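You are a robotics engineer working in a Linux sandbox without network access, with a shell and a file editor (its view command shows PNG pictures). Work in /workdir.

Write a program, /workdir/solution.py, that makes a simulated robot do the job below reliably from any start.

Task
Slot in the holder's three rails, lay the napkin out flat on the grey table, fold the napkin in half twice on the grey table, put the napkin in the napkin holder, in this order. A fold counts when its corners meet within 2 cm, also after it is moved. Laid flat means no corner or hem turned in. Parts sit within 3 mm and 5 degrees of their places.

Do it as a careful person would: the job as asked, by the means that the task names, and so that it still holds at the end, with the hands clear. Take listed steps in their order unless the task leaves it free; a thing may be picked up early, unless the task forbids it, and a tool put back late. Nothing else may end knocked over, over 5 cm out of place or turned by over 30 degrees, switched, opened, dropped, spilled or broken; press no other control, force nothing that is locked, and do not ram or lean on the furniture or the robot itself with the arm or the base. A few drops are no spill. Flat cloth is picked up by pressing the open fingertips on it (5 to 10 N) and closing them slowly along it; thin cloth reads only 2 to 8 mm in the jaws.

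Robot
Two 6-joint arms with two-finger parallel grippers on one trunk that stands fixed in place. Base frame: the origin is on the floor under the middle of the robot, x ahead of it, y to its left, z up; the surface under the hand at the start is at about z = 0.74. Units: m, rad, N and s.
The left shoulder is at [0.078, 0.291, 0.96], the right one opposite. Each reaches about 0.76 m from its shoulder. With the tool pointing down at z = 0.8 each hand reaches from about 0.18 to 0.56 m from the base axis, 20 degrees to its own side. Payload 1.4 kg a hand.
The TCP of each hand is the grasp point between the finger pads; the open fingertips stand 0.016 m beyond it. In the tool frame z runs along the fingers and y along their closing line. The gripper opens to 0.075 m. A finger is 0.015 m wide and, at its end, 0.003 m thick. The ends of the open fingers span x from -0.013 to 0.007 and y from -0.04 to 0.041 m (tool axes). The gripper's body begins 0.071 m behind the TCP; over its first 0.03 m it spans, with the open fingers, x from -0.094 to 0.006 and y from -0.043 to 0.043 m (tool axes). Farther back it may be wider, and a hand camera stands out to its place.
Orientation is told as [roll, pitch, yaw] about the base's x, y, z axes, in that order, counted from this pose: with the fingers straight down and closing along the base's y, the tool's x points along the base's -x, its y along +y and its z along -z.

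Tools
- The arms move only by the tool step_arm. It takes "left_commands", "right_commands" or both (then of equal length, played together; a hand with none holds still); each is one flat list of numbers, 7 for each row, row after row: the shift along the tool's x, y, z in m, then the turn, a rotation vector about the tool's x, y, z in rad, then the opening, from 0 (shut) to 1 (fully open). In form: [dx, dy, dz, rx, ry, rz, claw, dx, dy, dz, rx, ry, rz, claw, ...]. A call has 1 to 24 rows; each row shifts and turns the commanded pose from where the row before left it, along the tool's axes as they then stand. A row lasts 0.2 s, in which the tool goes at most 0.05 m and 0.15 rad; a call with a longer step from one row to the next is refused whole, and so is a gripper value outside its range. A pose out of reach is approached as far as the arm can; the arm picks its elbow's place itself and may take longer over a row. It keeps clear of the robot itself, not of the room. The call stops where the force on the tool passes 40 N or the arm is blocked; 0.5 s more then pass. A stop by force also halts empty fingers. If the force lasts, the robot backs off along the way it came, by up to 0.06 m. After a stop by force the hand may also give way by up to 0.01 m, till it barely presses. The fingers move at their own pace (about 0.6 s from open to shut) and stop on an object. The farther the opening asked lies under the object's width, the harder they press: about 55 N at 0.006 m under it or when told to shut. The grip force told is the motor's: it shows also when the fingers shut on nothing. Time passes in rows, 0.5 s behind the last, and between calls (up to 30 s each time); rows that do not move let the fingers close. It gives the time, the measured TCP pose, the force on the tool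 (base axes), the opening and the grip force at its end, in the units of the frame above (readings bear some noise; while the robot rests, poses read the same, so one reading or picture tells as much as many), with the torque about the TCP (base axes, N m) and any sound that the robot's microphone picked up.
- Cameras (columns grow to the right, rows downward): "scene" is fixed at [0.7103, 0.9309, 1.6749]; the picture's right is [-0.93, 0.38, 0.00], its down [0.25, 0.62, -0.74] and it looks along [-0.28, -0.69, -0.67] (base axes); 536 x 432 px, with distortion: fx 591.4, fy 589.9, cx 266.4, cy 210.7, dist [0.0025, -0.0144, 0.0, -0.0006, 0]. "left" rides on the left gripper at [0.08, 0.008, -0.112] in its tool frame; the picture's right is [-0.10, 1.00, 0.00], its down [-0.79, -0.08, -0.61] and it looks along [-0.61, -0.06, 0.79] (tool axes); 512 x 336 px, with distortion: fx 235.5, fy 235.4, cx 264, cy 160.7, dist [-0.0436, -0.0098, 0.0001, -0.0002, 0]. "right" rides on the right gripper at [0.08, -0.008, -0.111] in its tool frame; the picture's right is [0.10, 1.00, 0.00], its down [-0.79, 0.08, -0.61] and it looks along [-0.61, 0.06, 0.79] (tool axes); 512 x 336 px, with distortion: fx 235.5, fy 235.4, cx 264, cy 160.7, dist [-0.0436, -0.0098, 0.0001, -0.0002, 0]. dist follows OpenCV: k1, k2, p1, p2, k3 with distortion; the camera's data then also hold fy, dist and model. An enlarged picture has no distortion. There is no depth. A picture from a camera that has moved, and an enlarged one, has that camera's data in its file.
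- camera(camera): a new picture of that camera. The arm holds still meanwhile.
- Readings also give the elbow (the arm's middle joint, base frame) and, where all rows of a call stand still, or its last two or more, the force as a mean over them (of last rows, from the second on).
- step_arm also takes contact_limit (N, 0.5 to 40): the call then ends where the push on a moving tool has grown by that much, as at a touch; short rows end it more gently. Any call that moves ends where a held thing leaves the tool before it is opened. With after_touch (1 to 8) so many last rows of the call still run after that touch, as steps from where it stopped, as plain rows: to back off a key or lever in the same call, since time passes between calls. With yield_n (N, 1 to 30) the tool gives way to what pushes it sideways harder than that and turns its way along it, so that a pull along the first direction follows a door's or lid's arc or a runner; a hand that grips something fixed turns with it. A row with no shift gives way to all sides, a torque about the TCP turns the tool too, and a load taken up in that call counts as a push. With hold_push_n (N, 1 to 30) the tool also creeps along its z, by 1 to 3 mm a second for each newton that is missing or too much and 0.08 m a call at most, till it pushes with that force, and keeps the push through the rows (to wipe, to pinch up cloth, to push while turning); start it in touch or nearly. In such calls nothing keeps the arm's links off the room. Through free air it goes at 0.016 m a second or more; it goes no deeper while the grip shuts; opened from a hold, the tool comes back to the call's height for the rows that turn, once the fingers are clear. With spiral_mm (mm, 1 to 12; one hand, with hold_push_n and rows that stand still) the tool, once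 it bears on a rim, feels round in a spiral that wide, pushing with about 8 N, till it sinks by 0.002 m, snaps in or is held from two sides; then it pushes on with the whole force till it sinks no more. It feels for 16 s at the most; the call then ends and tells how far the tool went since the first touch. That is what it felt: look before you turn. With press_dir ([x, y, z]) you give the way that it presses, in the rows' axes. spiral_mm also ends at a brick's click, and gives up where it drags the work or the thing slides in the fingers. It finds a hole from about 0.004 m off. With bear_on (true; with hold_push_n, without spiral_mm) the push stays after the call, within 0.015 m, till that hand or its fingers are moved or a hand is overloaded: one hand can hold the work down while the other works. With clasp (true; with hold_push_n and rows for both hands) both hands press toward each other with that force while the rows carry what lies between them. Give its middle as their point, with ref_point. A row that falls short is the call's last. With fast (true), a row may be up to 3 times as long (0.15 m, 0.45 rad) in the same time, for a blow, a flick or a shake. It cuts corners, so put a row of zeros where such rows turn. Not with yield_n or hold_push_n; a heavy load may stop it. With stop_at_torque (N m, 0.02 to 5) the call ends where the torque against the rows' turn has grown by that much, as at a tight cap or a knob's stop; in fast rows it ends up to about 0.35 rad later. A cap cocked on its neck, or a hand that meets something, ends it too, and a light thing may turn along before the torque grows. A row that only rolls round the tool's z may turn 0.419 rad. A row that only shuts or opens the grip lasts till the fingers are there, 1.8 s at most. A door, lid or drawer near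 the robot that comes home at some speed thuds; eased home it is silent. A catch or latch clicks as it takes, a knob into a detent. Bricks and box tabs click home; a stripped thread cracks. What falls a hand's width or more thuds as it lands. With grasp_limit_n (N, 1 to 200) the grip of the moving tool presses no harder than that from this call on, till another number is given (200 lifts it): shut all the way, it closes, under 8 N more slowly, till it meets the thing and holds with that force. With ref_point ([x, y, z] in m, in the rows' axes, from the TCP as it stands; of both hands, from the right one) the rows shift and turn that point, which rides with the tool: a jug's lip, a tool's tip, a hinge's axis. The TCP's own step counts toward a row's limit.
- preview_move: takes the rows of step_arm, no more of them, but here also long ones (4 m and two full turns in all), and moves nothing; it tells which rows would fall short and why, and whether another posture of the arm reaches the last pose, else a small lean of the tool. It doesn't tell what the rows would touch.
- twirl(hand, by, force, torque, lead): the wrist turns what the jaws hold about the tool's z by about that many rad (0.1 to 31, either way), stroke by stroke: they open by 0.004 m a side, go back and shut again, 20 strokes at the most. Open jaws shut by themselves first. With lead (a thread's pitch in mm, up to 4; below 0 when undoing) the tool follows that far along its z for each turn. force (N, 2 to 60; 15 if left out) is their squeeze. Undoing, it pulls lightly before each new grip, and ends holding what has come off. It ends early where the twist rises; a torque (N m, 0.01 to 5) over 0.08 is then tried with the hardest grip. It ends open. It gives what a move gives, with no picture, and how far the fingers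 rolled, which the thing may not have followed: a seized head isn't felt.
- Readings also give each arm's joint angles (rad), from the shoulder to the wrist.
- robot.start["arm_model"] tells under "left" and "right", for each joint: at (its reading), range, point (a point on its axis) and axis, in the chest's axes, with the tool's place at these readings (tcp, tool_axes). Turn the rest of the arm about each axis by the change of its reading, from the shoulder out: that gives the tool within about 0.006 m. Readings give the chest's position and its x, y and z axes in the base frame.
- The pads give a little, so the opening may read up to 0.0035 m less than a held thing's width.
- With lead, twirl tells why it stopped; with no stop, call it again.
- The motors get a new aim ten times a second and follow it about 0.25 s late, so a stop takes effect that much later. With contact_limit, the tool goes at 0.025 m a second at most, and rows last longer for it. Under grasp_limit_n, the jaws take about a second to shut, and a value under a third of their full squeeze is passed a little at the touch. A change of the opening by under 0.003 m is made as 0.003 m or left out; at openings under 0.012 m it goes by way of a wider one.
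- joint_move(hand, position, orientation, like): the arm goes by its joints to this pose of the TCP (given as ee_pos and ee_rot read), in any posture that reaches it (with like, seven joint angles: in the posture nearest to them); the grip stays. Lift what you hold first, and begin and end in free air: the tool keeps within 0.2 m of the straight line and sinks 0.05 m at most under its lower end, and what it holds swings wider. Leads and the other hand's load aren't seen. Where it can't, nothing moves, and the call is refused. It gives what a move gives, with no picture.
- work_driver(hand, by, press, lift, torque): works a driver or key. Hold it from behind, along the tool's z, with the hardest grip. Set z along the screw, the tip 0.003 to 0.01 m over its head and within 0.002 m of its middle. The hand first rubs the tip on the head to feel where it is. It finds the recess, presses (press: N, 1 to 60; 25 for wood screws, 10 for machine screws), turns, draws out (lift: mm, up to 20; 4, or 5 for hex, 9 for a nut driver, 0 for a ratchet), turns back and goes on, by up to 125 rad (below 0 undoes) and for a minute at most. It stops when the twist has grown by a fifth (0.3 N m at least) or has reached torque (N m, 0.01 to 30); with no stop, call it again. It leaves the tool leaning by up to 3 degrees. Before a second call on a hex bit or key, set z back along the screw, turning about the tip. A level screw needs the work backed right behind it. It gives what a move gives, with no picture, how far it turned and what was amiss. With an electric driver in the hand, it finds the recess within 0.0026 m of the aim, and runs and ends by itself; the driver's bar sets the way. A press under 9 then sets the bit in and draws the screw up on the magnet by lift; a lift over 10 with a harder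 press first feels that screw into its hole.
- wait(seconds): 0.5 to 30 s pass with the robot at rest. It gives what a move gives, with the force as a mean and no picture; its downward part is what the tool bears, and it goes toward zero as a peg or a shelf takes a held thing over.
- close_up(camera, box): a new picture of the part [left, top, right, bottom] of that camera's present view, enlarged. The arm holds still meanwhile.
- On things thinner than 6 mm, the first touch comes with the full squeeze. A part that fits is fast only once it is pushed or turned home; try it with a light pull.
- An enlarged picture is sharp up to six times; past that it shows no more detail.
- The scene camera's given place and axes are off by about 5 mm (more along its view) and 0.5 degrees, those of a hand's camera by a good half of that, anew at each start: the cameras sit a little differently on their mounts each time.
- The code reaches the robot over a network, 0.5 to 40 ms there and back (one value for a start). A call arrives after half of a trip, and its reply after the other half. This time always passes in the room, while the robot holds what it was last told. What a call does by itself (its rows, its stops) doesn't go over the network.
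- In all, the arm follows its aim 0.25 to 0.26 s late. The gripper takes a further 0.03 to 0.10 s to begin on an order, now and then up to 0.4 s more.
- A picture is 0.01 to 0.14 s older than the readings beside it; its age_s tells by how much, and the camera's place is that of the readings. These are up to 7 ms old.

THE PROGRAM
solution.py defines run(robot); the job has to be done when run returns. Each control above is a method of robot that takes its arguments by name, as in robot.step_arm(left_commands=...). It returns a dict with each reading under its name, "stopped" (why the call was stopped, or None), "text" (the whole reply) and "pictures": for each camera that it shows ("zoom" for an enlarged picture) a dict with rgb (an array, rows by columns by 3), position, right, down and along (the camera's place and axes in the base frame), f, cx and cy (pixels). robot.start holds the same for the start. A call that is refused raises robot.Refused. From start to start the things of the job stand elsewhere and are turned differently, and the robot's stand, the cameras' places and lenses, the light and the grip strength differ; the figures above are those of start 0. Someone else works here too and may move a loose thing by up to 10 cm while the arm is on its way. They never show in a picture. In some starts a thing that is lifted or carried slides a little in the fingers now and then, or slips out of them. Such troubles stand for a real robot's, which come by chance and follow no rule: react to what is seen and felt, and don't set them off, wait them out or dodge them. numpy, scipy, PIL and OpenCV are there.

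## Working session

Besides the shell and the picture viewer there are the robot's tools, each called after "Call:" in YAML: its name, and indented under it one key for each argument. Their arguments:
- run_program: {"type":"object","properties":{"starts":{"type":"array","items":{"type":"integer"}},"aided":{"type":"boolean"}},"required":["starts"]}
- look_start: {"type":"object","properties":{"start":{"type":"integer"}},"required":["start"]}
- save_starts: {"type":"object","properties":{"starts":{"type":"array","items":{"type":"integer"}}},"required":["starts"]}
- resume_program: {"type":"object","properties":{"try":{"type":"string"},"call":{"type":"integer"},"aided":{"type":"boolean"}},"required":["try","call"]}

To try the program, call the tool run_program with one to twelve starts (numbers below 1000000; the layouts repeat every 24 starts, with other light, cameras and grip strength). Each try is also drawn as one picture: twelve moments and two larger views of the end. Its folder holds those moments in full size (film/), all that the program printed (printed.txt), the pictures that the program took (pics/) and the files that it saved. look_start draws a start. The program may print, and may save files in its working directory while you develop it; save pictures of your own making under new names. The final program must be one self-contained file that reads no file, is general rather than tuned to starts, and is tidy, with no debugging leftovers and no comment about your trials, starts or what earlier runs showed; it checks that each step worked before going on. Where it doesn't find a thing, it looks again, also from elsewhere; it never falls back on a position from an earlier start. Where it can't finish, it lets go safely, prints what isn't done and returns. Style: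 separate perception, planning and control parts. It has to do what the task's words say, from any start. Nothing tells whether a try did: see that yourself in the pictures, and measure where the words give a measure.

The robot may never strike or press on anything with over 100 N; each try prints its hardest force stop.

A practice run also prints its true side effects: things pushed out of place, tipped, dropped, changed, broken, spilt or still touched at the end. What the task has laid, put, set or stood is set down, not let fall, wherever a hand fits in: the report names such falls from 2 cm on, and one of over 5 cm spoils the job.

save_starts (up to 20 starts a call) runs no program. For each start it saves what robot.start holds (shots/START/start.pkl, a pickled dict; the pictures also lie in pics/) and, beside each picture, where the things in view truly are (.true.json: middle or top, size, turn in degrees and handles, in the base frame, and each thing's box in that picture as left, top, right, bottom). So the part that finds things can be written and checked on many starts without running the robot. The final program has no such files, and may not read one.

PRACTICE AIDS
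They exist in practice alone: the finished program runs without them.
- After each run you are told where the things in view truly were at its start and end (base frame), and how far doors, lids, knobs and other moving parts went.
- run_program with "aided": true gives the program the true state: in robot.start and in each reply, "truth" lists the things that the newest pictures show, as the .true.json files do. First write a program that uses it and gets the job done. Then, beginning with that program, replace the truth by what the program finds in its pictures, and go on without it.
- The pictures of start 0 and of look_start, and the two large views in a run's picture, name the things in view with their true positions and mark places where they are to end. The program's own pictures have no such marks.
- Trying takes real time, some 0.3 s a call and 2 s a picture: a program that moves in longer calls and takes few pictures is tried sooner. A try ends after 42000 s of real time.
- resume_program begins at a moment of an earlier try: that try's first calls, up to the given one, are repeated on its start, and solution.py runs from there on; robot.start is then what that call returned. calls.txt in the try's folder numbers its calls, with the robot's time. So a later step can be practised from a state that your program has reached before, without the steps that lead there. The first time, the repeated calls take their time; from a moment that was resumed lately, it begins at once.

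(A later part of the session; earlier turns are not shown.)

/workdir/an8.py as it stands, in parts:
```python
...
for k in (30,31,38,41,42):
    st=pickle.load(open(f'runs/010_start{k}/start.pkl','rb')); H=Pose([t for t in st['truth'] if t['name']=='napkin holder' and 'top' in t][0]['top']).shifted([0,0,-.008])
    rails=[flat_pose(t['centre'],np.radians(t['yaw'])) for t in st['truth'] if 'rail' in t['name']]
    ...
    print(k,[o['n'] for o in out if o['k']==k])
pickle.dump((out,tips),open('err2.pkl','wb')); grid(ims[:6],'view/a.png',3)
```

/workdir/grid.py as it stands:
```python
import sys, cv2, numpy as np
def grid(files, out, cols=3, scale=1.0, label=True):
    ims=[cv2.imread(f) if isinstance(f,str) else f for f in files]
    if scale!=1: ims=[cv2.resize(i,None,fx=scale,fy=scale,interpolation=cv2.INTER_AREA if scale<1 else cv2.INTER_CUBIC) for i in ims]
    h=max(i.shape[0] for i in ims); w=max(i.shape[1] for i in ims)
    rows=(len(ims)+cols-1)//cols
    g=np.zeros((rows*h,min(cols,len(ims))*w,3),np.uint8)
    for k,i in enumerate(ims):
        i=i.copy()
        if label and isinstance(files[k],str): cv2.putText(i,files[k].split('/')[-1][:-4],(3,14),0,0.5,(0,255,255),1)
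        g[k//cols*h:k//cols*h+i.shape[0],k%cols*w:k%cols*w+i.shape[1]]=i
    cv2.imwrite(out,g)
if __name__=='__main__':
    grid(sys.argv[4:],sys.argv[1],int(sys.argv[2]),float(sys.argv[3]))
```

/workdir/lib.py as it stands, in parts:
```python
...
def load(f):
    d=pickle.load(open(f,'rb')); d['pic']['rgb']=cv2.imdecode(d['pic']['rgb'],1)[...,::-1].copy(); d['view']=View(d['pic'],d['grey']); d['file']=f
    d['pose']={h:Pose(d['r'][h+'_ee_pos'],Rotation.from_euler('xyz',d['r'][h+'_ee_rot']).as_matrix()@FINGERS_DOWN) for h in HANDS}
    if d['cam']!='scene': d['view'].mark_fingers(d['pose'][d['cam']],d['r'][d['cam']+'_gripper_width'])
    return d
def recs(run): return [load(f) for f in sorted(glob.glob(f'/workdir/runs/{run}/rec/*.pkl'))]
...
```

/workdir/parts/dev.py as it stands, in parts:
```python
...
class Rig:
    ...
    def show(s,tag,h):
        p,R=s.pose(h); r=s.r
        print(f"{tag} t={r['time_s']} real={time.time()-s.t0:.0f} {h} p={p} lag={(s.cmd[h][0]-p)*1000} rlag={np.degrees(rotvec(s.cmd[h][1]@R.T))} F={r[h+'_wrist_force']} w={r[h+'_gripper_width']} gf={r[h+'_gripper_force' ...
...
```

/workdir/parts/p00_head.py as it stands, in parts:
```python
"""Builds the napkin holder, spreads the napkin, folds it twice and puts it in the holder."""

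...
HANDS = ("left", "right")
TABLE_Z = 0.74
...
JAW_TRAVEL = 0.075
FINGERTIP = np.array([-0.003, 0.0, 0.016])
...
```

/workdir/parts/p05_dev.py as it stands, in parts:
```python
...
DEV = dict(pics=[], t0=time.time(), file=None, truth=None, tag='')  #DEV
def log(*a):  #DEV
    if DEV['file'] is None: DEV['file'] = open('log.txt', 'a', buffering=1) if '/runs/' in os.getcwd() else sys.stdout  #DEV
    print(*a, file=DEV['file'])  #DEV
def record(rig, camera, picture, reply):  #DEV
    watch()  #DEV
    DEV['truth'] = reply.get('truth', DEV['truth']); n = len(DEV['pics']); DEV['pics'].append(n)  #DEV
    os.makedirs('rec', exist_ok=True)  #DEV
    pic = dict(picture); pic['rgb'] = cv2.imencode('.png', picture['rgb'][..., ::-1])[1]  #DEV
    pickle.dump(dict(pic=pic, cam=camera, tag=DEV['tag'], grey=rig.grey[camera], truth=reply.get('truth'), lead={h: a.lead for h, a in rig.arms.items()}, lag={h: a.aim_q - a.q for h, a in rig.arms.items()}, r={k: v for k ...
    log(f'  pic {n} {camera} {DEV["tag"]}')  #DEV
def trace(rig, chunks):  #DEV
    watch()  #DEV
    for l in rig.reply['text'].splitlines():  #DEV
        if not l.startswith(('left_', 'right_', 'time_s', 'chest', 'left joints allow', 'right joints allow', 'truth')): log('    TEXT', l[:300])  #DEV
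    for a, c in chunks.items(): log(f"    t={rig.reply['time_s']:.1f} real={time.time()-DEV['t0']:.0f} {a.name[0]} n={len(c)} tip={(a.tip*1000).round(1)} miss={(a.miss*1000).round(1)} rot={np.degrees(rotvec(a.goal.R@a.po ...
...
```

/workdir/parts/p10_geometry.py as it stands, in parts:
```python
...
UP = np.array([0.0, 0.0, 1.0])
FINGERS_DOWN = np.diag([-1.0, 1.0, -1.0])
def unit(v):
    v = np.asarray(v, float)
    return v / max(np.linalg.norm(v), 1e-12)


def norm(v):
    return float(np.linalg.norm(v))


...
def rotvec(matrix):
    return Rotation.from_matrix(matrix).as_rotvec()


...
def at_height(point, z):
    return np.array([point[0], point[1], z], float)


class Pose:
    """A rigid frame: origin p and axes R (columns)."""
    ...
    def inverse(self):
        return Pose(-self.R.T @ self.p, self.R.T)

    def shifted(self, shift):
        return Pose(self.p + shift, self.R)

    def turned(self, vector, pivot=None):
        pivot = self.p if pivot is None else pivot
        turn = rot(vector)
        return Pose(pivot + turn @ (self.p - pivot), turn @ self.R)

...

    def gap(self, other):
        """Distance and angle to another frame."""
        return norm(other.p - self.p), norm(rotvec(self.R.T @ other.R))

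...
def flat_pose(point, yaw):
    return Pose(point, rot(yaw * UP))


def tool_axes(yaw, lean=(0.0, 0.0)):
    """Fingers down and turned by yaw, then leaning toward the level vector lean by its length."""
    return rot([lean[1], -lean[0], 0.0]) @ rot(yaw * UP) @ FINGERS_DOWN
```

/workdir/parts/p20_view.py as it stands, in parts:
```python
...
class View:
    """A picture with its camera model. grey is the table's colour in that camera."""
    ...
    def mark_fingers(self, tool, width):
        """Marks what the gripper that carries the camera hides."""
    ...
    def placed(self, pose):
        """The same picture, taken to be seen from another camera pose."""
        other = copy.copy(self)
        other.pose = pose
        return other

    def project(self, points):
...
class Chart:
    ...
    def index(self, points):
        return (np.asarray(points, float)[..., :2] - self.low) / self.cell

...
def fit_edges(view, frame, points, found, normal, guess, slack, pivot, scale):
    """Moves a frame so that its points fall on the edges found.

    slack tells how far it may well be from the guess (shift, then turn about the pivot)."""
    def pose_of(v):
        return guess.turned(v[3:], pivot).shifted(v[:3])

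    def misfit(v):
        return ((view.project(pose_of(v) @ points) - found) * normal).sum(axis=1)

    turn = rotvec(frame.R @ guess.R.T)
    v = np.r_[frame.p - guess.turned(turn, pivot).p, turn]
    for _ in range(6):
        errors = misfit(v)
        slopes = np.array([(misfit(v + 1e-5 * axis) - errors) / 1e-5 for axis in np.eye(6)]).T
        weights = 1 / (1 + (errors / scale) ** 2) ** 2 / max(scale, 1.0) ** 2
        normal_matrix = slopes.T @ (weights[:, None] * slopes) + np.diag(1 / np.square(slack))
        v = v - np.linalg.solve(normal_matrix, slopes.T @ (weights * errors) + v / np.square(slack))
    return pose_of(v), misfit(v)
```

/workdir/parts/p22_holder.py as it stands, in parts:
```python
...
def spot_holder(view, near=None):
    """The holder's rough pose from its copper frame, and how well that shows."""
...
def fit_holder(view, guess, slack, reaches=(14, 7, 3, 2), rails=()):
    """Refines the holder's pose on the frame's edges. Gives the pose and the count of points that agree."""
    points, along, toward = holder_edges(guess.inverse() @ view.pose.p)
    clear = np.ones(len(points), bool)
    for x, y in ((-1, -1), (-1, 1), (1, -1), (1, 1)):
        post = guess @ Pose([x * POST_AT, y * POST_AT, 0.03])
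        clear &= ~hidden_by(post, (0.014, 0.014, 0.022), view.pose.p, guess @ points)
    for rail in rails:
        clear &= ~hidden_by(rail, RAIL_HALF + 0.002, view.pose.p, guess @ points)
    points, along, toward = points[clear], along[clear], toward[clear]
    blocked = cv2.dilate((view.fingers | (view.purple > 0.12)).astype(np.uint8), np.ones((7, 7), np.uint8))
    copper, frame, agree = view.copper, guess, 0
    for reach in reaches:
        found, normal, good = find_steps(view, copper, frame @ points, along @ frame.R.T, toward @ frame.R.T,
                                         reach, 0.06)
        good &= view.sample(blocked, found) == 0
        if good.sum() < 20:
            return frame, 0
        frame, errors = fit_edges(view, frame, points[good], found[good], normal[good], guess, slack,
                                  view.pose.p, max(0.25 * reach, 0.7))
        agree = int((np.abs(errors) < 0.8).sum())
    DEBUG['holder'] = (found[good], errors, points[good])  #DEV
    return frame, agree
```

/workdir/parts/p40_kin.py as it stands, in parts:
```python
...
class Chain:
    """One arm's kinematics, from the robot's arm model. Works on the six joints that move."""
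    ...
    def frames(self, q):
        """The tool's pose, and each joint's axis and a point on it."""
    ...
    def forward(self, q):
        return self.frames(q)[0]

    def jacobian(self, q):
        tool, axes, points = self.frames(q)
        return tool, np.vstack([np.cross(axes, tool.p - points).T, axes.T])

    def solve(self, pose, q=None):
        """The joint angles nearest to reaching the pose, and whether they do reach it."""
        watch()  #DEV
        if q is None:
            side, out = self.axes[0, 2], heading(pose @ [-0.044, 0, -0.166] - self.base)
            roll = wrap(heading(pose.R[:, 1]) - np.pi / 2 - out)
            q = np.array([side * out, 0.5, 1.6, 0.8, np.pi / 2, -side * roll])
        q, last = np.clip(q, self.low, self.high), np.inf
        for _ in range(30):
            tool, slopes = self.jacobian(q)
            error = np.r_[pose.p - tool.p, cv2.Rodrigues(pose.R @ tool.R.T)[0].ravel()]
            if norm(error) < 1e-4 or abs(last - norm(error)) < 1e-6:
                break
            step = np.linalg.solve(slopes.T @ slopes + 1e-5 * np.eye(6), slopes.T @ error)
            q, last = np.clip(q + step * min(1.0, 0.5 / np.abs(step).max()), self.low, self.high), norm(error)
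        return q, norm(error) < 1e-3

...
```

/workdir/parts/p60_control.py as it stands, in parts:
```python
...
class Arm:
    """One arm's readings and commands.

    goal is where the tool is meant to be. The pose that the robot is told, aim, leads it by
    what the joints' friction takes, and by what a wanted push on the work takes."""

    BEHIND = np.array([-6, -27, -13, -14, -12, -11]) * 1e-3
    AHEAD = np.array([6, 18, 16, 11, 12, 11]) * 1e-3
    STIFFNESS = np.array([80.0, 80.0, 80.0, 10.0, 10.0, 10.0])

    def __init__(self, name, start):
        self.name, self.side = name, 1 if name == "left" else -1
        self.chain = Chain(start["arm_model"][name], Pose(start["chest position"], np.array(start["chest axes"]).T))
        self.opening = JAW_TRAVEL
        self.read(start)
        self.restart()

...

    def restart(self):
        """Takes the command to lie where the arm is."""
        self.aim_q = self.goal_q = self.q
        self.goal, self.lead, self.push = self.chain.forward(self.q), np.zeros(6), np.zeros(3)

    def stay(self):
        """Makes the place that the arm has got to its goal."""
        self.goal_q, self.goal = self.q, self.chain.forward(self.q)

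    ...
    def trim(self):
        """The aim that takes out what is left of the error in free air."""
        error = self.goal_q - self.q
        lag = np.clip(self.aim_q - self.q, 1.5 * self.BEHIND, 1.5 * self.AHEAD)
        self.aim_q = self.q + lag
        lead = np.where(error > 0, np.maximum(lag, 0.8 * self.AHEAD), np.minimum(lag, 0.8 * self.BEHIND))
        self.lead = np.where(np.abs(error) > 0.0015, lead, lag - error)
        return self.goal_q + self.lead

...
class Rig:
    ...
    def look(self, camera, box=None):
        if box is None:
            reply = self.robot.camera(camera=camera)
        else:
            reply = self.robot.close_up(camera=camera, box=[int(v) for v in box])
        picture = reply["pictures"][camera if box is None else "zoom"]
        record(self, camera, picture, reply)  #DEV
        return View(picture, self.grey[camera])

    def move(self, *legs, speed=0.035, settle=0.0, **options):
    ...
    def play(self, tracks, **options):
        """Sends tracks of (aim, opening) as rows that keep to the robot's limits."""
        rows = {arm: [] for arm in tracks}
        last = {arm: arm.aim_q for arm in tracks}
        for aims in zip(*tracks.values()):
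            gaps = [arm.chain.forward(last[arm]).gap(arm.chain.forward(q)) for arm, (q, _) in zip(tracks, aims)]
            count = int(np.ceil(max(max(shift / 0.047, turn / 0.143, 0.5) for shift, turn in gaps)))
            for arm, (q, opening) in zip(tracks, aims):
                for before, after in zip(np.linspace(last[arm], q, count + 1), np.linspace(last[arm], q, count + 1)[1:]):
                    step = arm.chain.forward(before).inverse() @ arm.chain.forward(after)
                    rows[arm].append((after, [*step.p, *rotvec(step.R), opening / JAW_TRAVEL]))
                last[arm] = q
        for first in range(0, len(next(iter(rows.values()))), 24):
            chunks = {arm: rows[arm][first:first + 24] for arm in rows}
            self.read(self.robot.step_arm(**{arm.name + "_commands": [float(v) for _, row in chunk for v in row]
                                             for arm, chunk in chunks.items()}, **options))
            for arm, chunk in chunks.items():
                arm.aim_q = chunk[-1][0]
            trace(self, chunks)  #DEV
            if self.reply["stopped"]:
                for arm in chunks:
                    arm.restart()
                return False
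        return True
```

View /workdir/view/a.png

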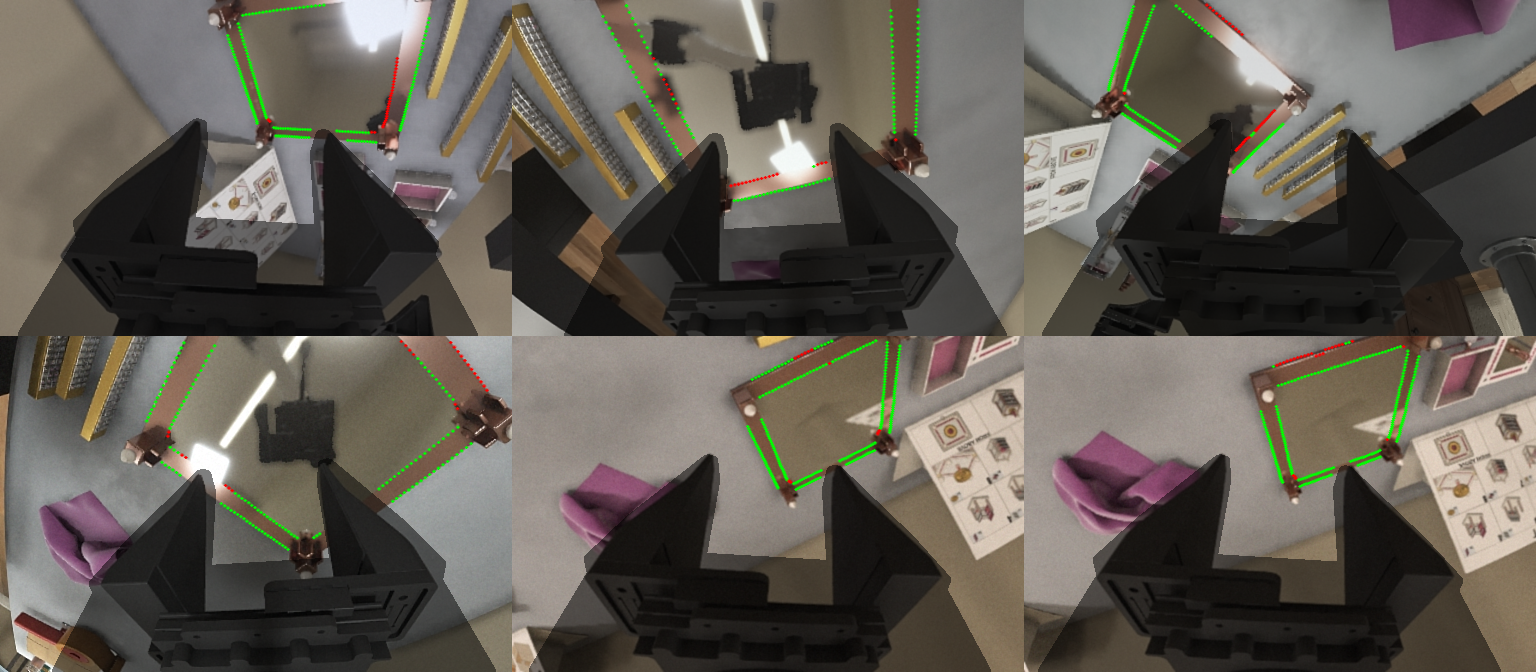

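```bash
cd /workdir && cat > an9.py <<'E'
from lib import *
out,tips=pickle.load(open('err2.pkl','rb'))
def skew(v): return np.array([[0,-v[2],v[1]],[v[2],0,-v[0]],[-v[1],v[0],0]])
keys=sorted({(o['k'],o['h']) for o in out}); D=[]
S={k:pickle.load(open(f'runs/010_start{k}/start.pkl','rb')) for k in {k for k,h in keys}}
for (k,h) in keys:
    st=S[k]; C=Chain(st['arm_model'][h],Pose(st['chest position'])); H=Pose([t for t in st['truth'] if t['name']=='napkin holder' and 'top' in t][0]['top']).shifted([0,0,-.008])
    play=np.zeros(6); prev=None
    for o in out:
        if (o['k'],o['h'])!=(k,h): continue
        mv=np.zeros(6) if prev is None else o['q']-prev; prev=o['q']
        if o['n']<140: continue
        cam,tr=Pose(*o['cam']),Pose(*o['true']); T,ax,pt=C.frames(o['q'])
        J=np.vstack([np.cross(ax,cam.p-pt).T,ax.T]); e=np.r_[tr.p-cam.p,rotvec(tr.R@cam.R.T)]
        M=np.block([[T.R,np.zeros((3,3))],[np.zeros((3,3)),T.R]])
        X=H@o['pts']; al=np.where((np.abs(o['pts'][:,:1])>np.abs(o['pts'][:,1:2])),[0,1,0],[1,0,0]); r=X-tr.p; n=np.cross(r,al); n/=np.linalg.norm(n,axis=1,keepdims=True)
        A=np.c_[n,np.cross(r,n)]*235/np.linalg.norm(r,axis=1,keepdims=True)
        cov=np.linalg.inv(A.T@A/3.0**2+np.eye(6)*100)
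        # gravity torques: link masses lumped
        m=[(1.0,(pt[1]+pt[2])/2,1),(0.9,(pt[2]+pt[3])/2,2),(0.4,pt[4],3),(0.9,T@[-.03,0,-.11],5)]
        tau=np.array([sum(w*9.8*(ax[j]@np.cross(p-pt[j],-UP)) for w,p,l in m if l>=j) for j in range(6)])
        D.append(dict(i=keys.index((k,h)),J=J,M=M,e=e,cov=cov,s=np.clip((o['lead']-(Arm.AHEAD+Arm.BEHIND)/2)/((Arm.AHEAD-Arm.BEHIND)/2),-1,1),tau=tau,lag=o['lag'],mv=mv,tag=o['tag'],q=o['q'],T=T,cam=cam))
def fit(feats,per=(),sig=np.array([4,4,4,6,6,8])*1e-3,show=True):
    nf=len(feats); npar=len(keys)*(12+6*len(per))+6*nf; N=np.zeros((npar,npar)); b=np.zeros(npar); rows=[]; w=12+6*len(per)
    pri=np.r_[np.tile(np.r_[[.02]*6,[.002]*3,[.004]*3,[.02]*(6*len(per))],len(keys)),[.1]*(6*nf)]
    for d in D:
        A=np.zeros((6,npar)); i=d['i']*w; A[:,i:i+6]=d['J']; A[:,i+6:i+12]=d['M']
        for j,f in enumerate(per): A[:,i+12+6*j:i+18+6*j]=d['J']*f(d)
        for j,f in enumerate(feats): A[:,npar-6*nf+6*j:][:,:6]=d['J']*f(d)
        rows.append((A,np.linalg.inv(d['cov']+d['J']@np.diag(sig**2)@d['J'].T)))
    wt=np.ones(len(D))
    for it in range(4):
        N=np.diag(1/pri**2); b=np.zeros(npar)
        for (A,W),d,u in zip(rows,D,wt): N+=u*A.T@W@A; b+=u*A.T@W@d['e']
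        x=np.linalg.solve(N,b); chi=np.array([(d['e']-A@x)@W@(d['e']-A@x) for (A,W),d in zip(rows,D)]); wt=1/(1+(chi/15)**2)
    dq=np.array([np.diag(sig**2)@d['J'].T@W@(d['e']-A@x) for (A,W),d in zip(rows,D)])
    tip=np.array([np.r_[(d['J']@q)[:3]+np.cross((d['J']@q)[3:],d['T']@FINGERTIP-d['cam'].p),(d['J']@q)[3:]] for q,d in zip(dq,D)]); g=wt>.3
    print('chi med',np.median(chi).round(2),'good',g.mean().round(2),'dq',(dq[g].std(0)*1000).round(1),'tip',(tip[g].std(0)*1000).round(1))
    if show: print((x[:len(keys)*w].reshape(len(keys),w)*1000).round(1))
    print((x[len(keys)*w:].reshape(-1,6)*1000).round(2)); return x,dq
if __name__=='__main__':
    s=lambda d:d['s']; tau=lambda d:d['tau']; stau=lambda d:np.tanh(d['tau']/.1); lag=lambda d:d['lag']*50; mv=lambda d:np.clip(d['mv']/.03,-1,1)
    print('tau range',np.percentile([d['tau'] for d in D],[5,50,95],axis=0))
    fit([],show=False); fit([s],show=False); fit([mv],show=False); fit([lag],show=False); fit([s,tau],show=False); fit([s,tau,stau],show=False); x,dq=fit([s,tau,stau],[s]); x,dq=fit([s,tau,stau],[tau],show=False)
E
timeout 300 python3 an9.py
```

```text
tau range [[ 0.      6.6666  4.171  -0.0468 -0.1613 -0.0368]
 [ 0.      9.6251  4.6147  0.3923  0.0038  0.0002]
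 [ 0.     10.8679  4.8821  0.6105  0.1603  0.0382]]
chi med 1.48 good 1.0 dq [2.5 1.9 1.2 2.3 2.9 2.9] tip [1.5 1.2 1.1 2.9 3.7 4.9]
[]
chi med 0.94 good 1.0 dq [1.9 1.8 1.  2.  2.2 2.1] tip [1.2 0.8 1.  2.2 3.2 3.5]
[[-3.15 -1.12 -0.14 -1.66 -2.5  -3.72]]
chi med 0.96 good 1.0 dq [1.9 1.8 1.  2.  2.2 2.1] tip [1.2 0.9 1.  2.2 3.2 3.6]
[[-3.73 -1.17 -0.2  -1.74 -2.73 -3.63]]
chi med 0.91 good 1.0 dq [2.  1.8 1.  2.  2.2 2. ] tip [1.3 0.9 0.9 2.2 3.1 3.6]
[[-9.9  -1.   -0.86 -2.75 -4.02 -4.68]]
chi med 0.86 good 1.0 dq [1.9 1.8 1.  1.9 2.2 2.1] tip [1.2 0.8 0.9 2.2 3.  3.5]
[[-3.15 -1.32  0.13 -1.14 -2.33 -3.71]
 [ 0.    0.98 -0.52 12.35 12.53  0.92]]
chi med 0.84 good 1.0 dq [1.9 1.8 1.  1.8 2.1 2.1] tip [1.2 0.8 0.9 2.2 3.  3.5]
[[ -3.14  -1.36   0.08  -1.2   -2.43  -3.72]
 [  0.     1.07  -0.24   5.73 -13.99  -3.5 ]
 [  0.    -5.55  -0.42   2.9    4.44   0.37]]
chi med 0.76 good 1.0 dq [1.9 1.6 0.9 1.8 2.1 1.9] tip [1.2 0.8 0.9 2.1 2.8 3.3]
[[-14.1 -11.7  17.3 -14.1 -31.4  -2.6   2.7   0.5   0.2  -0.6   0.3  -0.    0.6   0.2  -0.5  -1.1  -0.7  -2.4]
 [  8.8  13.1  -8.8   6.9  50.7  17.2  -3.5  -0.5   2.5  -0.1  -7.5   1.   -0.1  -0.6   0.1  -0.6   0.4  -1.9]
 [ -9.5   1.2 -12.7  20.9  -5.8  35.    1.6   2.    1.3  -1.5  -3.1  -2.4  -0.1  -0.2   0.5  -0.7  -0.3  -1.8]
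 [-29.6  19.4 -19.4  69.1 -10.6 -22.    0.1  -2.1  -1.1  -1.3  -1.    0.2  -1.7  -0.4  -1.   -1.   -0.9  -1.8]
 [  7.6  36.9 -50.   59.2  29.3  58.1  -5.3   1.3   4.5  -7.6   1.   -3.2  -0.6  -2.1   1.5   0.4   1.    0.2]
 [ 32.  -36.3  44.1 -74.6  46.3  61.4   1.4  -1.7   1.   -8.3  -7.3   3.2   0.5   1.7   0.5   1.   -2.4   2.2]
 [ 11.4 -25.9  33.2 -40.1  20.2   5.6   4.8  -0.4  -3.5  -0.5  -8.9   0.1   1.3   2.1  -1.2  -0.2   0.    1.4]
 [ -9.6   6.8   0.6  12.7   1.6  36.2   1.3  -1.    0.4  -1.8   3.8   1.9  -0.2  -0.    0.2   1.1   1.    1.6]
 [  3.8  -1.3  -4.6   9.5  23.8  28.3   2.1   0.2  -1.1  -2.2   1.8  -1.2  -0.2  -0.9  -0.2   0.2   1.    0.8]
 [  7.   -2.3   0.2   5.2  22.8  -3.8   1.8  -2.5   0.9  -3.6   0.4   1.    0.4   0.2   0.1   0.8   0.9   1.6]]
[[ -3.16  -1.3    0.04  -1.28  -2.57  -3.66]
 [  0.     1.03  -0.16   5.34 -11.73  -0.52]
 [  0.    -5.18  -0.93   2.7    4.11   0.05]]
chi med 0.71 good 1.0 dq [1.9 1.2 0.7 1.7 2.1 2.1] tip [1.1 0.9 0.7 2.3 2.  3.5]
[[-3.16 -1.4  -0.12 -1.11 -2.39 -3.73]
 [ 0.    0.95  1.16  2.86 -9.1  -3.87]
 [ 0.   -5.75 -4.5   2.99  3.76  0.4 ]]
```

```bash
cd /workdir && cat > an10.py <<'E'
from an9 import *
import an9
x,dq=fit([lambda d:d['s']],show=False); ims=[]; R=[]
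def tip_of(view,light,px):
    u,v=np.round(px).astype(int); w=light[v-14:v+15,u-14:u+15]; w=cv2.resize(w,None,fx=4,fy=4,interpolation=cv2.INTER_CUBIC)
    b=np.exp(w); dark=b<(np.percentile(b,5)+np.percentile(b[:20],50))/2
    lab,n=ndimage.label(dark); part=lab==np.bincount(lab[-1][lab[-1]>0]).argmax()
    rows,cols=np.nonzero(part); top=rows.min(); near=rows<=top+8
    return np.array([u-14+(cols[near].mean()+.5)/4-.5, v-14+(top+.5)/4-.5])
for i,(k,h) in enumerate(keys):
    o=[o for o in out if (o['k'],o['h'])==(k,h)][0]; v=View(S[k]['pictures'][h]); T=Pose(*o['tool']); cam=T.inverse()@Pose(*o['cam']); m=x[i*12+6:i*12+12]
    v0=v.placed(cam); v1=v.placed(cam.turned(m[3:]).shifted(m[:3])); P=np.array([[0.004,s*.039,.016] for s in (-1,1)])
    f=np.array([tip_of(v,tips[k,h].astype(np.float32),p) for p in v0.project(P)])
    print(k,h,'raw',(f-v0.project(P)).ravel().round(1),'cal',(f-v1.project(P)).ravel().round(1),(m*1000).round(1)); R.append(np.r_[(f-v0.project(P)).ravel(),(f-v1.project(P)).ravel()])
print(np.mean(R,0),np.std(R,0))
E
timeout 300 python3 an10.py
```

```text
chi med 0.94 good 1.0 dq [1.9 1.8 1.  2.  2.2 2.1] tip [1.2 0.8 1.  2.2 3.2 3.5]
[[-3.15 -1.12 -0.14 -1.66 -2.5  -3.72]]
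30 left raw [-2.3  1.2  0.3  0.8] cal [-2.6 -1.   2.2 -1.6] [ 2.6  0.7 -1.3 -0.7 -1.3 -0.1]
30 right raw [-3.4 -4.9  6.7 -3.7] cal [-3.3  0.8  3.5  1.7] [-3.7 -0.5  2.  -0.2 -8.8  1. ]
31 left raw [-4.9 -2.2 -2.8 -2.3] cal [-1.8 -3.   1.5 -3.3] [ 1.5  2.1 -0.5 -1.7 -4.4 -2.4]
31 right raw [ 4.9 -4.3  6.2 -3.5] cal [ 1.3 -2.9  3.7 -2. ] [-0.  -2.  -1.4 -1.  -2.1  0.1]
38 left raw [-8.5 -4.5  1.3 -6.2] cal [-1.7  0.4  3.5 -0.6] [-5.7  1.   2.8 -7.3  0.  -3. ]
38 right raw [-1.1 -7.5  3.9 -6.4] cal [-2.3 -8.1  2.5 -6. ] [ 1.1 -1.7  0.9 -8.6 -8.9  3.3]
41 left raw [ 0.6 -2.3  0.6 -1.9] cal [-3.  -0.8  2.7 -0.7] [  4.7  -0.4  -6.   -1.  -10.9   0.1]
41 right raw [-0.1  2.7  3.5  3.5] cal [-1.3 -0.6  2.4  0.7] [ 1.2 -0.9  0.8 -1.7  2.4  1.9]
42 left raw [-2.5 -0.3 -2.  -1.2] cal [-3.  -1.6 -0.5 -2.7] [ 2.   0.2 -1.7 -1.9  0.4 -1.2]
42 right raw [ 2.2 -1.2  3.9 -0. ] cal [-1.1 -4.7  0.7 -3. ] [ 1.6 -2.5  1.3 -3.1 -1.2  1. ]
[-1.5102 -2.3603  2.145  -2.0953 -1.8537 -2.1406  2.2336 -1.7605] [3.5569 2.9242 3.0592 2.9055 1.2859 2.5303 1.2573 2.0826]
```

```bash
cd /workdir && python3 - <<'E'
import re
def sub(p,a,b):
    s=open(p).read(); assert a in s,(p,a); open(p,'w').write(s.replace(a,b))
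sub('parts/p20_view.py','''    slack tells how far it may well be from the guess (shift, then turn about the pivot)."""''','''    slack tells how far it may well be from the guess (shift, then turn about the pivot).
    Gives the frame, the errors in pixels and the fit's covariance for errors of one pixel."""''')
sub('parts/p20_view.py','''    return pose_of(v), misfit(v)''','''    return pose_of(v), misfit(v), np.linalg.inv(normal_matrix)''')
sub('parts/p22_holder.py','''Gives the pose and the count of points that agree."""''','''Gives it, the count of points that agree, and its covariance."""''')
sub('parts/p22_holder.py','''copper, frame, agree = view.copper, guess, 0''','''copper, frame = view.copper, guess''')
sub('parts/p22_holder.py','''            return frame, 0
        frame, errors = fit_edges(view, frame, points[good], found[good], normal[good], guess, slack,
                                  view.pose.p, max(0.25 * reach, 0.7))
        agree = int((np.abs(errors) < 0.8).sum())
''','''            return frame, 0, None
        frame, errors, spread = fit_edges(view, frame, points[good], found[good], normal[good], guess, slack,
                                          view.pose.p, max(0.25 * reach, 0.7))
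''')
sub('parts/p22_holder.py','''    return frame, agree''','''    return frame, int((np.abs(errors) < 0.8).sum()), spread''')
sub('parts/p40_kin.py','''    def jacobian(self, q):
        tool, axes, points = self.frames(q)
        return tool, np.vstack([np.cross(axes, tool.p - points).T, axes.T])
''','''    def jacobian(self, q, point=(0.0, 0.0, 0.0)):
        """The tool's pose, and how the joints shift this point of it and turn it."""
        tool, axes, points = self.frames(q)
        return tool, np.vstack([np.cross(axes, tool @ point - points).T, axes.T])

    def offset_by(self, offsets):
        """This chain for joints that truly stand so much beyond their readings."""
        other = copy.copy(self)
        other.zero = self.zero - offsets
        return other
''')
sub('parts/p40_kin.py','''error = np.r_[pose.p - tool.p, cv2.Rodrigues(pose.R @ tool.R.T)[0].ravel()]''','''error = tool.error_to(pose)''')
sub('parts/p10_geometry.py','''    def gap(self, other):''','''    def error_to(self, other):
        """The shift and the turn, in base axes, that lead to another frame."""
        return np.r_[other.p - self.p, rotvec(other.R @ self.R.T)]

    def gap(self, other):''')
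sub('parts/p10_geometry.py','''    return Rotation.from_matrix(matrix).as_rotvec()''','''    sine = np.array([matrix[2, 1] - matrix[1, 2], matrix[0, 2] - matrix[2, 0], matrix[1, 0] - matrix[0, 1]]) / 2
    angle = np.arctan2(norm(sine), (np.trace(matrix) - 1) / 2)
    return unit(sine) * angle if angle < 3 else Rotation.from_matrix(matrix).as_rotvec()''')
s=open('parts/p60_control.py').read()
a=s.index('    BEHIND = '); b=s.index('    def restart')
s=s[:a]+'''    BEHIND = np.array([-10, -27, -13, -16, -15, -18]) * 1e-3
    AHEAD = np.array([10, 20, 15, 13, 15, 18]) * 1e-3
    PLAY = np.array([3.2, 1.1, 0.0, 1.6, 2.5, 3.7]) * 1e-3
    STIFFNESS = np.array([80.0, 80.0, 80.0, 10.0, 10.0, 10.0])

    def __init__(self, name, start):
        self.name, self.side = name, 1 if name == "left" else -1
        chest = Pose(start["chest position"], np.array(start["chest axes"]).T)
        self.told = self.chain = Chain(start["arm_model"][name], chest)
        tool = Pose(start[name + "_ee_pos"], Rotation.from_euler("xyz", start[name + "_ee_rot"]).as_matrix() @ FINGERS_DOWN)
        self.told_mount = self.mount = tool.inverse() @ View(start["pictures"][name]).pose
        self.opening, self.lead = JAW_TRAVEL, np.zeros(6)
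        self.read(start)
        self.restart()

    def read(self, reply):
        self.motors = np.array(reply[self.name + "_joint angles"])[Chain.MOVING]
        self.width = reply[self.name + "_gripper_width"]
        self.squeeze = reply[self.name + "_gripper_force"]

    def read_camera(self, camera):
        """Takes the joint angles from the pose that is told with a picture."""
        tool, slopes = self.told.jacobian(self.motors)
        error = tool.error_to(camera @ self.told_mount.inverse())
        self.motors = self.motors + np.linalg.lstsq(slopes, error, rcond=1e-3)[0]

    def calibrate(self, offsets, mount):
        self.chain = self.told.offset_by(offsets)
        self.mount = self.told_mount.turned(mount[3:]).shifted(mount[:3])
        self.goal = self.chain.forward(self.goal_q)

    @property
    def q(self):
        return self.motors - self.PLAY * np.clip(self.lead / self.AHEAD, -1, 1)

    @property
    def pose(self):
        return self.chain.forward(self.q)

'''+s[b:]
s=s.replace('''        self.aim_q = self.goal_q = self.q
        self.goal, self.lead, self.push = self.chain.forward(self.q), np.zeros(6), np.zeros(3)
''','''        self.aim_q, self.lead, self.push = self.motors, np.zeros(6), np.zeros(3)
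        self.stay()
''').replace('''self.goal_q, self.goal = self.q, self.chain.forward(self.q)''','''self.goal_q, self.goal = self.q, self.pose''')
s=s.replace('''        error = self.goal_q - self.q
        lag = np.clip(self.aim_q - self.q, 1.5 * self.BEHIND, 1.5 * self.AHEAD)
        self.aim_q = self.q + lag
''','''        error = self.goal_q - self.q
        lag = np.clip(self.aim_q - self.q, 1.6 * self.BEHIND, 1.6 * self.AHEAD)
        self.aim_q = self.q + lag
''')
s=s.replace('''        record(self, camera, picture, reply)  #DEV
        return View(picture, self.grey[camera])
''','''        view = View(picture, self.grey[camera])
        if camera in self.arms:
            arm = self.arms[camera]
            arm.read_camera(view.pose)
            view.pose = arm.pose @ arm.mount
            view.mark_fingers(arm.pose, arm.width)
        record(self, camera, picture, reply, view)  #DEV
        return view
''')
s=s.replace('arm.chain.forward(last[arm]).gap(arm.chain.forward(q))','arm.told.forward(last[arm]).gap(arm.told.forward(q))').replace('arm.chain.forward(before).inverse() @ arm.chain.forward(after)','arm.told.forward(before).inverse() @ arm.told.forward(after)')
open('parts/p60_control.py','w').write(s)
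sub('parts/p05_dev.py','def record(rig, camera, picture, reply):','def record(rig, camera, picture, reply, view):')
sub('parts/p05_dev.py','lead={h:','cal=(view.pose.p, view.pose.R), tools={h: (a.pose.p, a.pose.R) for h, a in rig.arms.items()}, qs={h: a.q for h, a in rig.arms.items()}, lead={h:')
sub('lib.py',"    if d['cam']!='scene':","    if 'cal' in d: d['view'].pose=Pose(*d['cal']); d['pose']={h:Pose(*d['tools'][h]) for h in HANDS}\n    if d['cam']!='scene':")
E
cat > parts/p24_calibration.py <<'E'


# =============================================================================
# Perception: where the hands truly are
# =============================================================================

def find_fingertips(views, predicted):
    """The pixels of the fingertips, in pictures of one hand camera with the same opening. None if they don't show."""
    light, tips = np.max([view.light for view in views], axis=0), []
    for u, v in np.round(predicted).astype(int):
        window = np.exp(cv2.resize(light[v - 16:v + 17, u - 16:u + 17], None, fx=4, fy=4, interpolation=cv2.INTER_CUBIC))
        finger, behind = np.percentile(window, 5), np.median(window[:20])
        labels = ndimage.label(window < (finger + min(behind, 1.0)) / 2)[0]
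        if finger > 0.7 * behind or not labels[-1].any():
            return None
        rows, columns = np.nonzero(labels == np.bincount(labels[-1][labels[-1] > 0]).argmax())
        top = rows <= rows.min() + 8
        if rows.min() == 0 or np.ptp(columns[top]) > 40:
            return None
        tips.append([u - 16.5 + (columns[top].mean() + 0.5) / 4, v - 16.5 + (rows.min() + 0.5) / 4])
    return np.array(tips)


class Calibration:
    """A Kalman filter over the holder's place and each arm's joint offsets and camera mount.

    The joints' readings are off by some degrees. Pictures of the holder tell by how much."""

    JOINT_NOISE = np.array([3, 3, 2, 4, 4, 5]) * 1e-3
    PIXEL_NOISE = 3.0

    def __init__(self, arms, holder):
        self.part = {arm: slice(3 + 12 * i, 15 + 12 * i) for i, arm in enumerate(arms)}
        self.state = np.r_[holder.p[:2], holder.yaw, np.zeros(24)]
        self.spread = np.diag(np.r_[0.03, 0.03, 0.1, np.tile([0.02] + [0.04] * 5 + [0.0025] * 3 + [0.004] * 3, 2)] ** 2)
        for arm in arms:
            slopes = np.zeros((3, len(self.state)))
            slopes[:, self.part[arm]][:, :6] = arm.chain.jacobian(arm.q)[1][:3]
            self.update(np.zeros(3), slopes, 0.008 ** 2 * np.eye(3))

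    @property
    def holder(self):
        return flat_pose(at_height(self.state, TABLE_Z), self.state[2])

    def update(self, error, slopes, noise, gate=np.inf):
        inverse = np.linalg.inv(slopes @ self.spread @ slopes.T + noise)
        log(f'  cal chi {error @ inverse @ error:.1f} err', (error * 1000).round(1))  #DEV
        if error @ inverse @ error > gate:
            return False
        gain = self.spread @ slopes.T @ inverse
        self.state = self.state + gain @ error
        self.spread = self.spread - gain @ slopes @ self.spread
        for arm, part in self.part.items():
            arm.calibrate(self.state[part][:6], self.state[part][6:])
        return True

    def forget_holder(self, holder):
        """Starts the holder's place anew, for it has been moved."""
        self.state[:3] = *holder.p[:2], holder.yaw
        self.spread[:3], self.spread[:, :3] = 0.0, 0.0
        self.spread[:3, :3] = np.diag(np.square([0.03, 0.03, 0.1]))

    def add_holder(self, arm, view, seen, spread):
        """Takes in the holder's pose as seen in a picture of that arm. Tells whether it agrees with the rest."""
        tool, joints = arm.chain.jacobian(arm.q, arm.mount.p)
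        camera = tool @ arm.mount
        slopes = np.zeros((6, len(self.state)))
        slopes[:, self.part[arm]] = np.c_[joints, np.kron(np.eye(2), tool.R)]
        slopes[[0, 1, 5], [0, 1, 2]] = -1
        slopes[:3, 2] = -np.cross(UP, camera.p - self.holder.p)
        noise = self.PIXEL_NOISE ** 2 * spread + joints @ np.diag(self.JOINT_NOISE ** 2) @ joints.T
        return self.update(camera.error_to(self.holder @ seen.inverse() @ view.pose), slopes, noise, gate=40)

    def add_fingertips(self, arm, views):
        """Takes in where the open fingertips show in the arm's camera."""
        tips = np.array([[0.0055, side * (arm.width / 2 + 0.0027), FINGERTIP[2]] for side in (-1, 1)])

        def pixels(change):
            return views[0].placed(arm.mount.turned(change[3:]).shifted(change[:3])).project(tips).ravel()

        predicted = pixels(np.zeros(6))
        found = find_fingertips(views, predicted.reshape(2, 2))
        if found is not None:
            slopes = np.zeros((4, len(self.state)))
            slopes[:, self.part[arm]][:, 6:] = np.array([(pixels(1e-5 * axis) - predicted) / 1e-5 for axis in np.eye(6)]).T
            self.update(found.ravel() - predicted, slopes, np.eye(4), gate=25)
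E
cat > an11.py <<'E'
from lib import *
import lib
lib.log=lambda *a:None
rng=np.random.default_rng(0)
for k in (30,31,38,41,42):
    st=pickle.load(open(f'runs/010_start{k}/start.pkl','rb')); H=Pose([t for t in st['truth'] if t['name']=='napkin holder' and 'top' in t][0]['top']).shifted([0,0,-.008])
    D=[d for d in recs(f'010_start{k}') if d['tag']=='far']; res=[]
    for nv in (30,3,3,3,5):
        arms={h:Arm(h,st) for h in HANDS}; cal=Calibration(list(arms.values()),flat_pose(H.p+[.01,-.01,0],.02)); ok=[]
        for h,a in arms.items():
            d=[x for x in D if x['cam']==h]; d=[d[i] for i in rng.permutation(len(d))[:nv]]
            a.width=.075; cal.add_fingertips(a,[x['view'] for x in d])
            for x in d:
                a.read(x['r']); a.lead=x['lead'][h]; v=View(x['pic'],x['grey']); a.read_camera(v.pose); v.pose=a.pose@a.mount; v.mark_fingers(a.pose,a.width)
                g,sc=spot_holder(v,cal.holder); F,n,cov=fit_holder(v,g,np.r_[[.02]*3,[.08]*3])
                ok.append(n>100 and cal.add_holder(a,v,F,cov))
        if nv==30: ref=arms; Href=cal.holder; print(k,(cal.state[3:].reshape(2,12)*1000).round(0),np.mean(ok)); 
        s=f'{nv} H {((cal.holder.p-H.p)[:2]*1000).round(1)} {np.degrees(cal.holder.yaw):.2f}'
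        for h,a in arms.items():
            E=[]
            for p in ([.28,-.1+a.side*.15,.76],[.5,-.05+a.side*.15,.76]):
                q=ref[h].chain.solve(Pose(p,tool_axes(-a.side*.7)))[0]; E.append((Href.inverse()@ref[h].chain.forward(q)).error_to(cal.holder.inverse()@a.chain.forward(q)))
            s+=f' | {(np.abs(E).max(0)*1000).round(0)}'
        print(s,sum(ok))
E
timeout 400 python3 an11.py; python3 - <<'E'
import json
for f in ('003_zoom','004_zoom','002_right','012_left','013_zoom'): print(json.load(open(f'/workdir/runs/006_start3/pics/{f}.json')))
E
```

```text
30 [[ -6.  -2.  11. -14. -33.  -4.   3.   1.  -1.  -0.  -0.   1.]
 [  3.   5.   3.  16.  51.  23.  -3.  -1.   5.  -1.  -9.  -0.]] 1.0
30 H [-0.1 -5.2] -0.53 | [0. 0. 0. 0. 0. 0.] | [0. 0. 0. 0. 0. 0.] 60
3 H [-0.2 -1.7] 0.76 | [0. 1. 0. 7. 7. 3.] | [4. 3. 1. 0. 5. 1.] 6
3 H [ 1.7 -4.4] 0.20 | [1. 1. 1. 1. 1. 3.] | [ 4.  3.  1. 17.  0.  7.] 6
3 H [ 1.1 -2.5] 0.28 | [1. 1. 1. 4. 4. 6.] | [2. 3. 2. 6. 6. 5.] 6
5 H [-0.9 -4.9] -0.75 | [1. 1. 1. 1. 1. 0.] | [1. 1. 0. 0. 1. 1.] 10
31 [[  2.   2.   0.  14.  -7.  37.   2.   2.  -1.  -2.  -6.  -0.]
 [-26.  28. -29.  92.  -6. -10.   1.  -4.  -2.  -4.  -5.   2.]] 1.0
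30 H [-3.8 -4. ] -0.62 | [0. 0. 0. 0. 0. 0.] | [0. 0. 0. 0. 0. 0.] 60
3 H [-2.   1.3] -0.49 | [1. 1. 1. 1. 6. 2.] | [ 3.  3.  2.  5. 18. 11.] 6
3 H [-4.4 -1.4] -0.71 | [2. 1. 1. 1. 1. 1.] | [ 1.  3.  1.  1. 10.  1.] 6
3 H [-2.3 -3.9] -2.16 | [ 4.  3.  0.  4. 10.  7.] | [8. 4. 2. 4. 6. 3.] 6
5 H [-1.  -3.8] -1.16 | [0. 1. 1. 4. 8. 6.] | [2. 2. 1. 1. 7. 4.] 10
38 [[ -41.   14.   -6.   57.   28.   73.   -5.    1.    5.   -6.   -5.   -2.]
 [  47.  -22.   59. -111.   36.   22.   -3.   -1.   -1.   -6.   -2.   -1.]] 1.0
30 H [-12.1  19.9] 3.42 | [0. 0. 0. 0. 0. 0.] | [0. 0. 0. 0. 0. 0.] 60
3 H [-6.6  6.7] 2.38 | [ 5.  1.  4. 11.  6.  4.] | [12.  7.  6. 11. 20.  8.] 6
3 H [-10.1  10.8] 3.28 | [4. 1. 2. 2. 5. 4.] | [ 6.  9.  7.  3. 15.  2.] 6
3 H [-6.3  8.9] 2.24 | [ 3.  2.  4.  7. 10.  0.] | [8. 6. 5. 2. 6. 3.] 6
5 H [-9.7 13.4] 2.37 | [0. 2. 1. 6. 6. 0.] | [13.  8.  6.  8.  9.  6.] 10
41 [[ 30.  -0.  -9. -31.  21.  -1.   3.   1.  -2.   0.  -5.   3.]
 [-26.  11.  -4.  25.   3.  48.   2.  -1.   2.  -1.   1.   0.]] 1.0
30 H [10.1 -9.2] -1.57 | [0. 0. 0. 0. 0. 0.] | [0. 0. 0. 0. 0. 0.] 60
3 H [ 9.1 -6.7] -1.70 | [5. 3. 0. 6. 1. 2.] | [4. 1. 1. 2. 2. 3.] 6
3 H [ 8.5 -4.6] -0.20 | [3. 6. 4. 0. 0. 2.] | [7. 3. 2. 4. 5. 2.] 6
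3 H [ 5.3 -0.4] -0.63 | [4. 3. 2. 6. 7. 2.] | [1. 3. 2. 6. 5. 4.] 6
5 H [ 7.  -3.8] -0.86 | [3. 4. 1. 5. 5. 3.] | [2. 3. 1. 3. 1. 1.] 10
42 [[-1. -7.  5. 13. 24. 40.  2.  2. -0. -2. -1.  6.]
 [12.  9. -6.  9. 22. -6.  2. -2. -0. -3. -1. -0.]] 1.0
30 H [-2.6  3. ] 0.46 | [0. 0. 0. 0. 0. 0.] | [0. 0. 0. 0. 0. 0.] 60
3 H [0.4 1.1] -0.36 | [1. 3. 3. 5. 3. 4.] | [3. 2. 1. 5. 2. 3.] 6
3 H [-0.3 -2. ] -0.40 | [1. 1. 3. 9. 6. 7.] | [2. 3. 1. 7. 1. 0.] 6
3 H [0.1 1.7] 0.04 | [1. 2. 4. 2. 3. 6.] | [1. 2. 1. 1. 3. 1.] 6
5 H [-2.1  2.9] 0.13 | [2. 2. 3. 4. 4. 6.] | [2. 1. 0. 1. 1. 0.] 10
{'position': [0.2947, -0.0533, 1.0873], 'right': [-0.0785, 0.9962, 0.0382], 'down': [0.7567, 0.0347, 0.6528], 'along': [0.649, 0.0801, -0.7566], 'f': 500.1, 'cx': 253.5, 'cy': 355.5, 'age_s': 0.106}
{'position': [0.2947, -0.0533, 1.0873], 'right': [-0.0785, 0.9962, 0.0382], 'down': [0.7567, 0.0347, 0.6528], 'along': [0.649, 0.0801, -0.7566], 'f': 1361.0, 'cx': 261.5, 'cy': 708.0, 'age_s': 0.106}
{'position': [0.2947, -0.0532, 1.0873], 'right': [-0.0779, 0.9963, 0.0382], 'down': [0.7569, 0.0342, 0.6526], 'along': [0.6489, 0.0797, -0.7567], 'f': 235.5, 'cx': 264.0, 'cy': 160.7, 'fy': 235.4, 'dist': [-0.0436, -0.0098, 0.0001, -0.0002, 0], 'model': 'radial', 'age_s': 0.096}
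{'position': [0.322, 0.198, 0.9539], 'right': [0.1198, 0.9928, -0.0033], 'down': [0.779, -0.0919, 0.6203], 'along': [0.6155, -0.0768, -0.7844], 'f': 235.5, 'cx': 264.0, 'cy': 160.7, 'fy': 235.4, 'dist': [-0.0436, -0.0098, 0.0001, -0.0002, 0], 'model': 'radial', 'age_s': 0.115}
{'position': [0.322, 0.198, 0.9539], 'right': [0.1198, 0.9928, -0.0033], 'down': [0.779, -0.0919, 0.6203], 'along': [0.6155, -0.0768, -0.7844], 'f': 976.8, 'cx': 260.1, 'cy': 543.6, 'age_s': 0.115}
```

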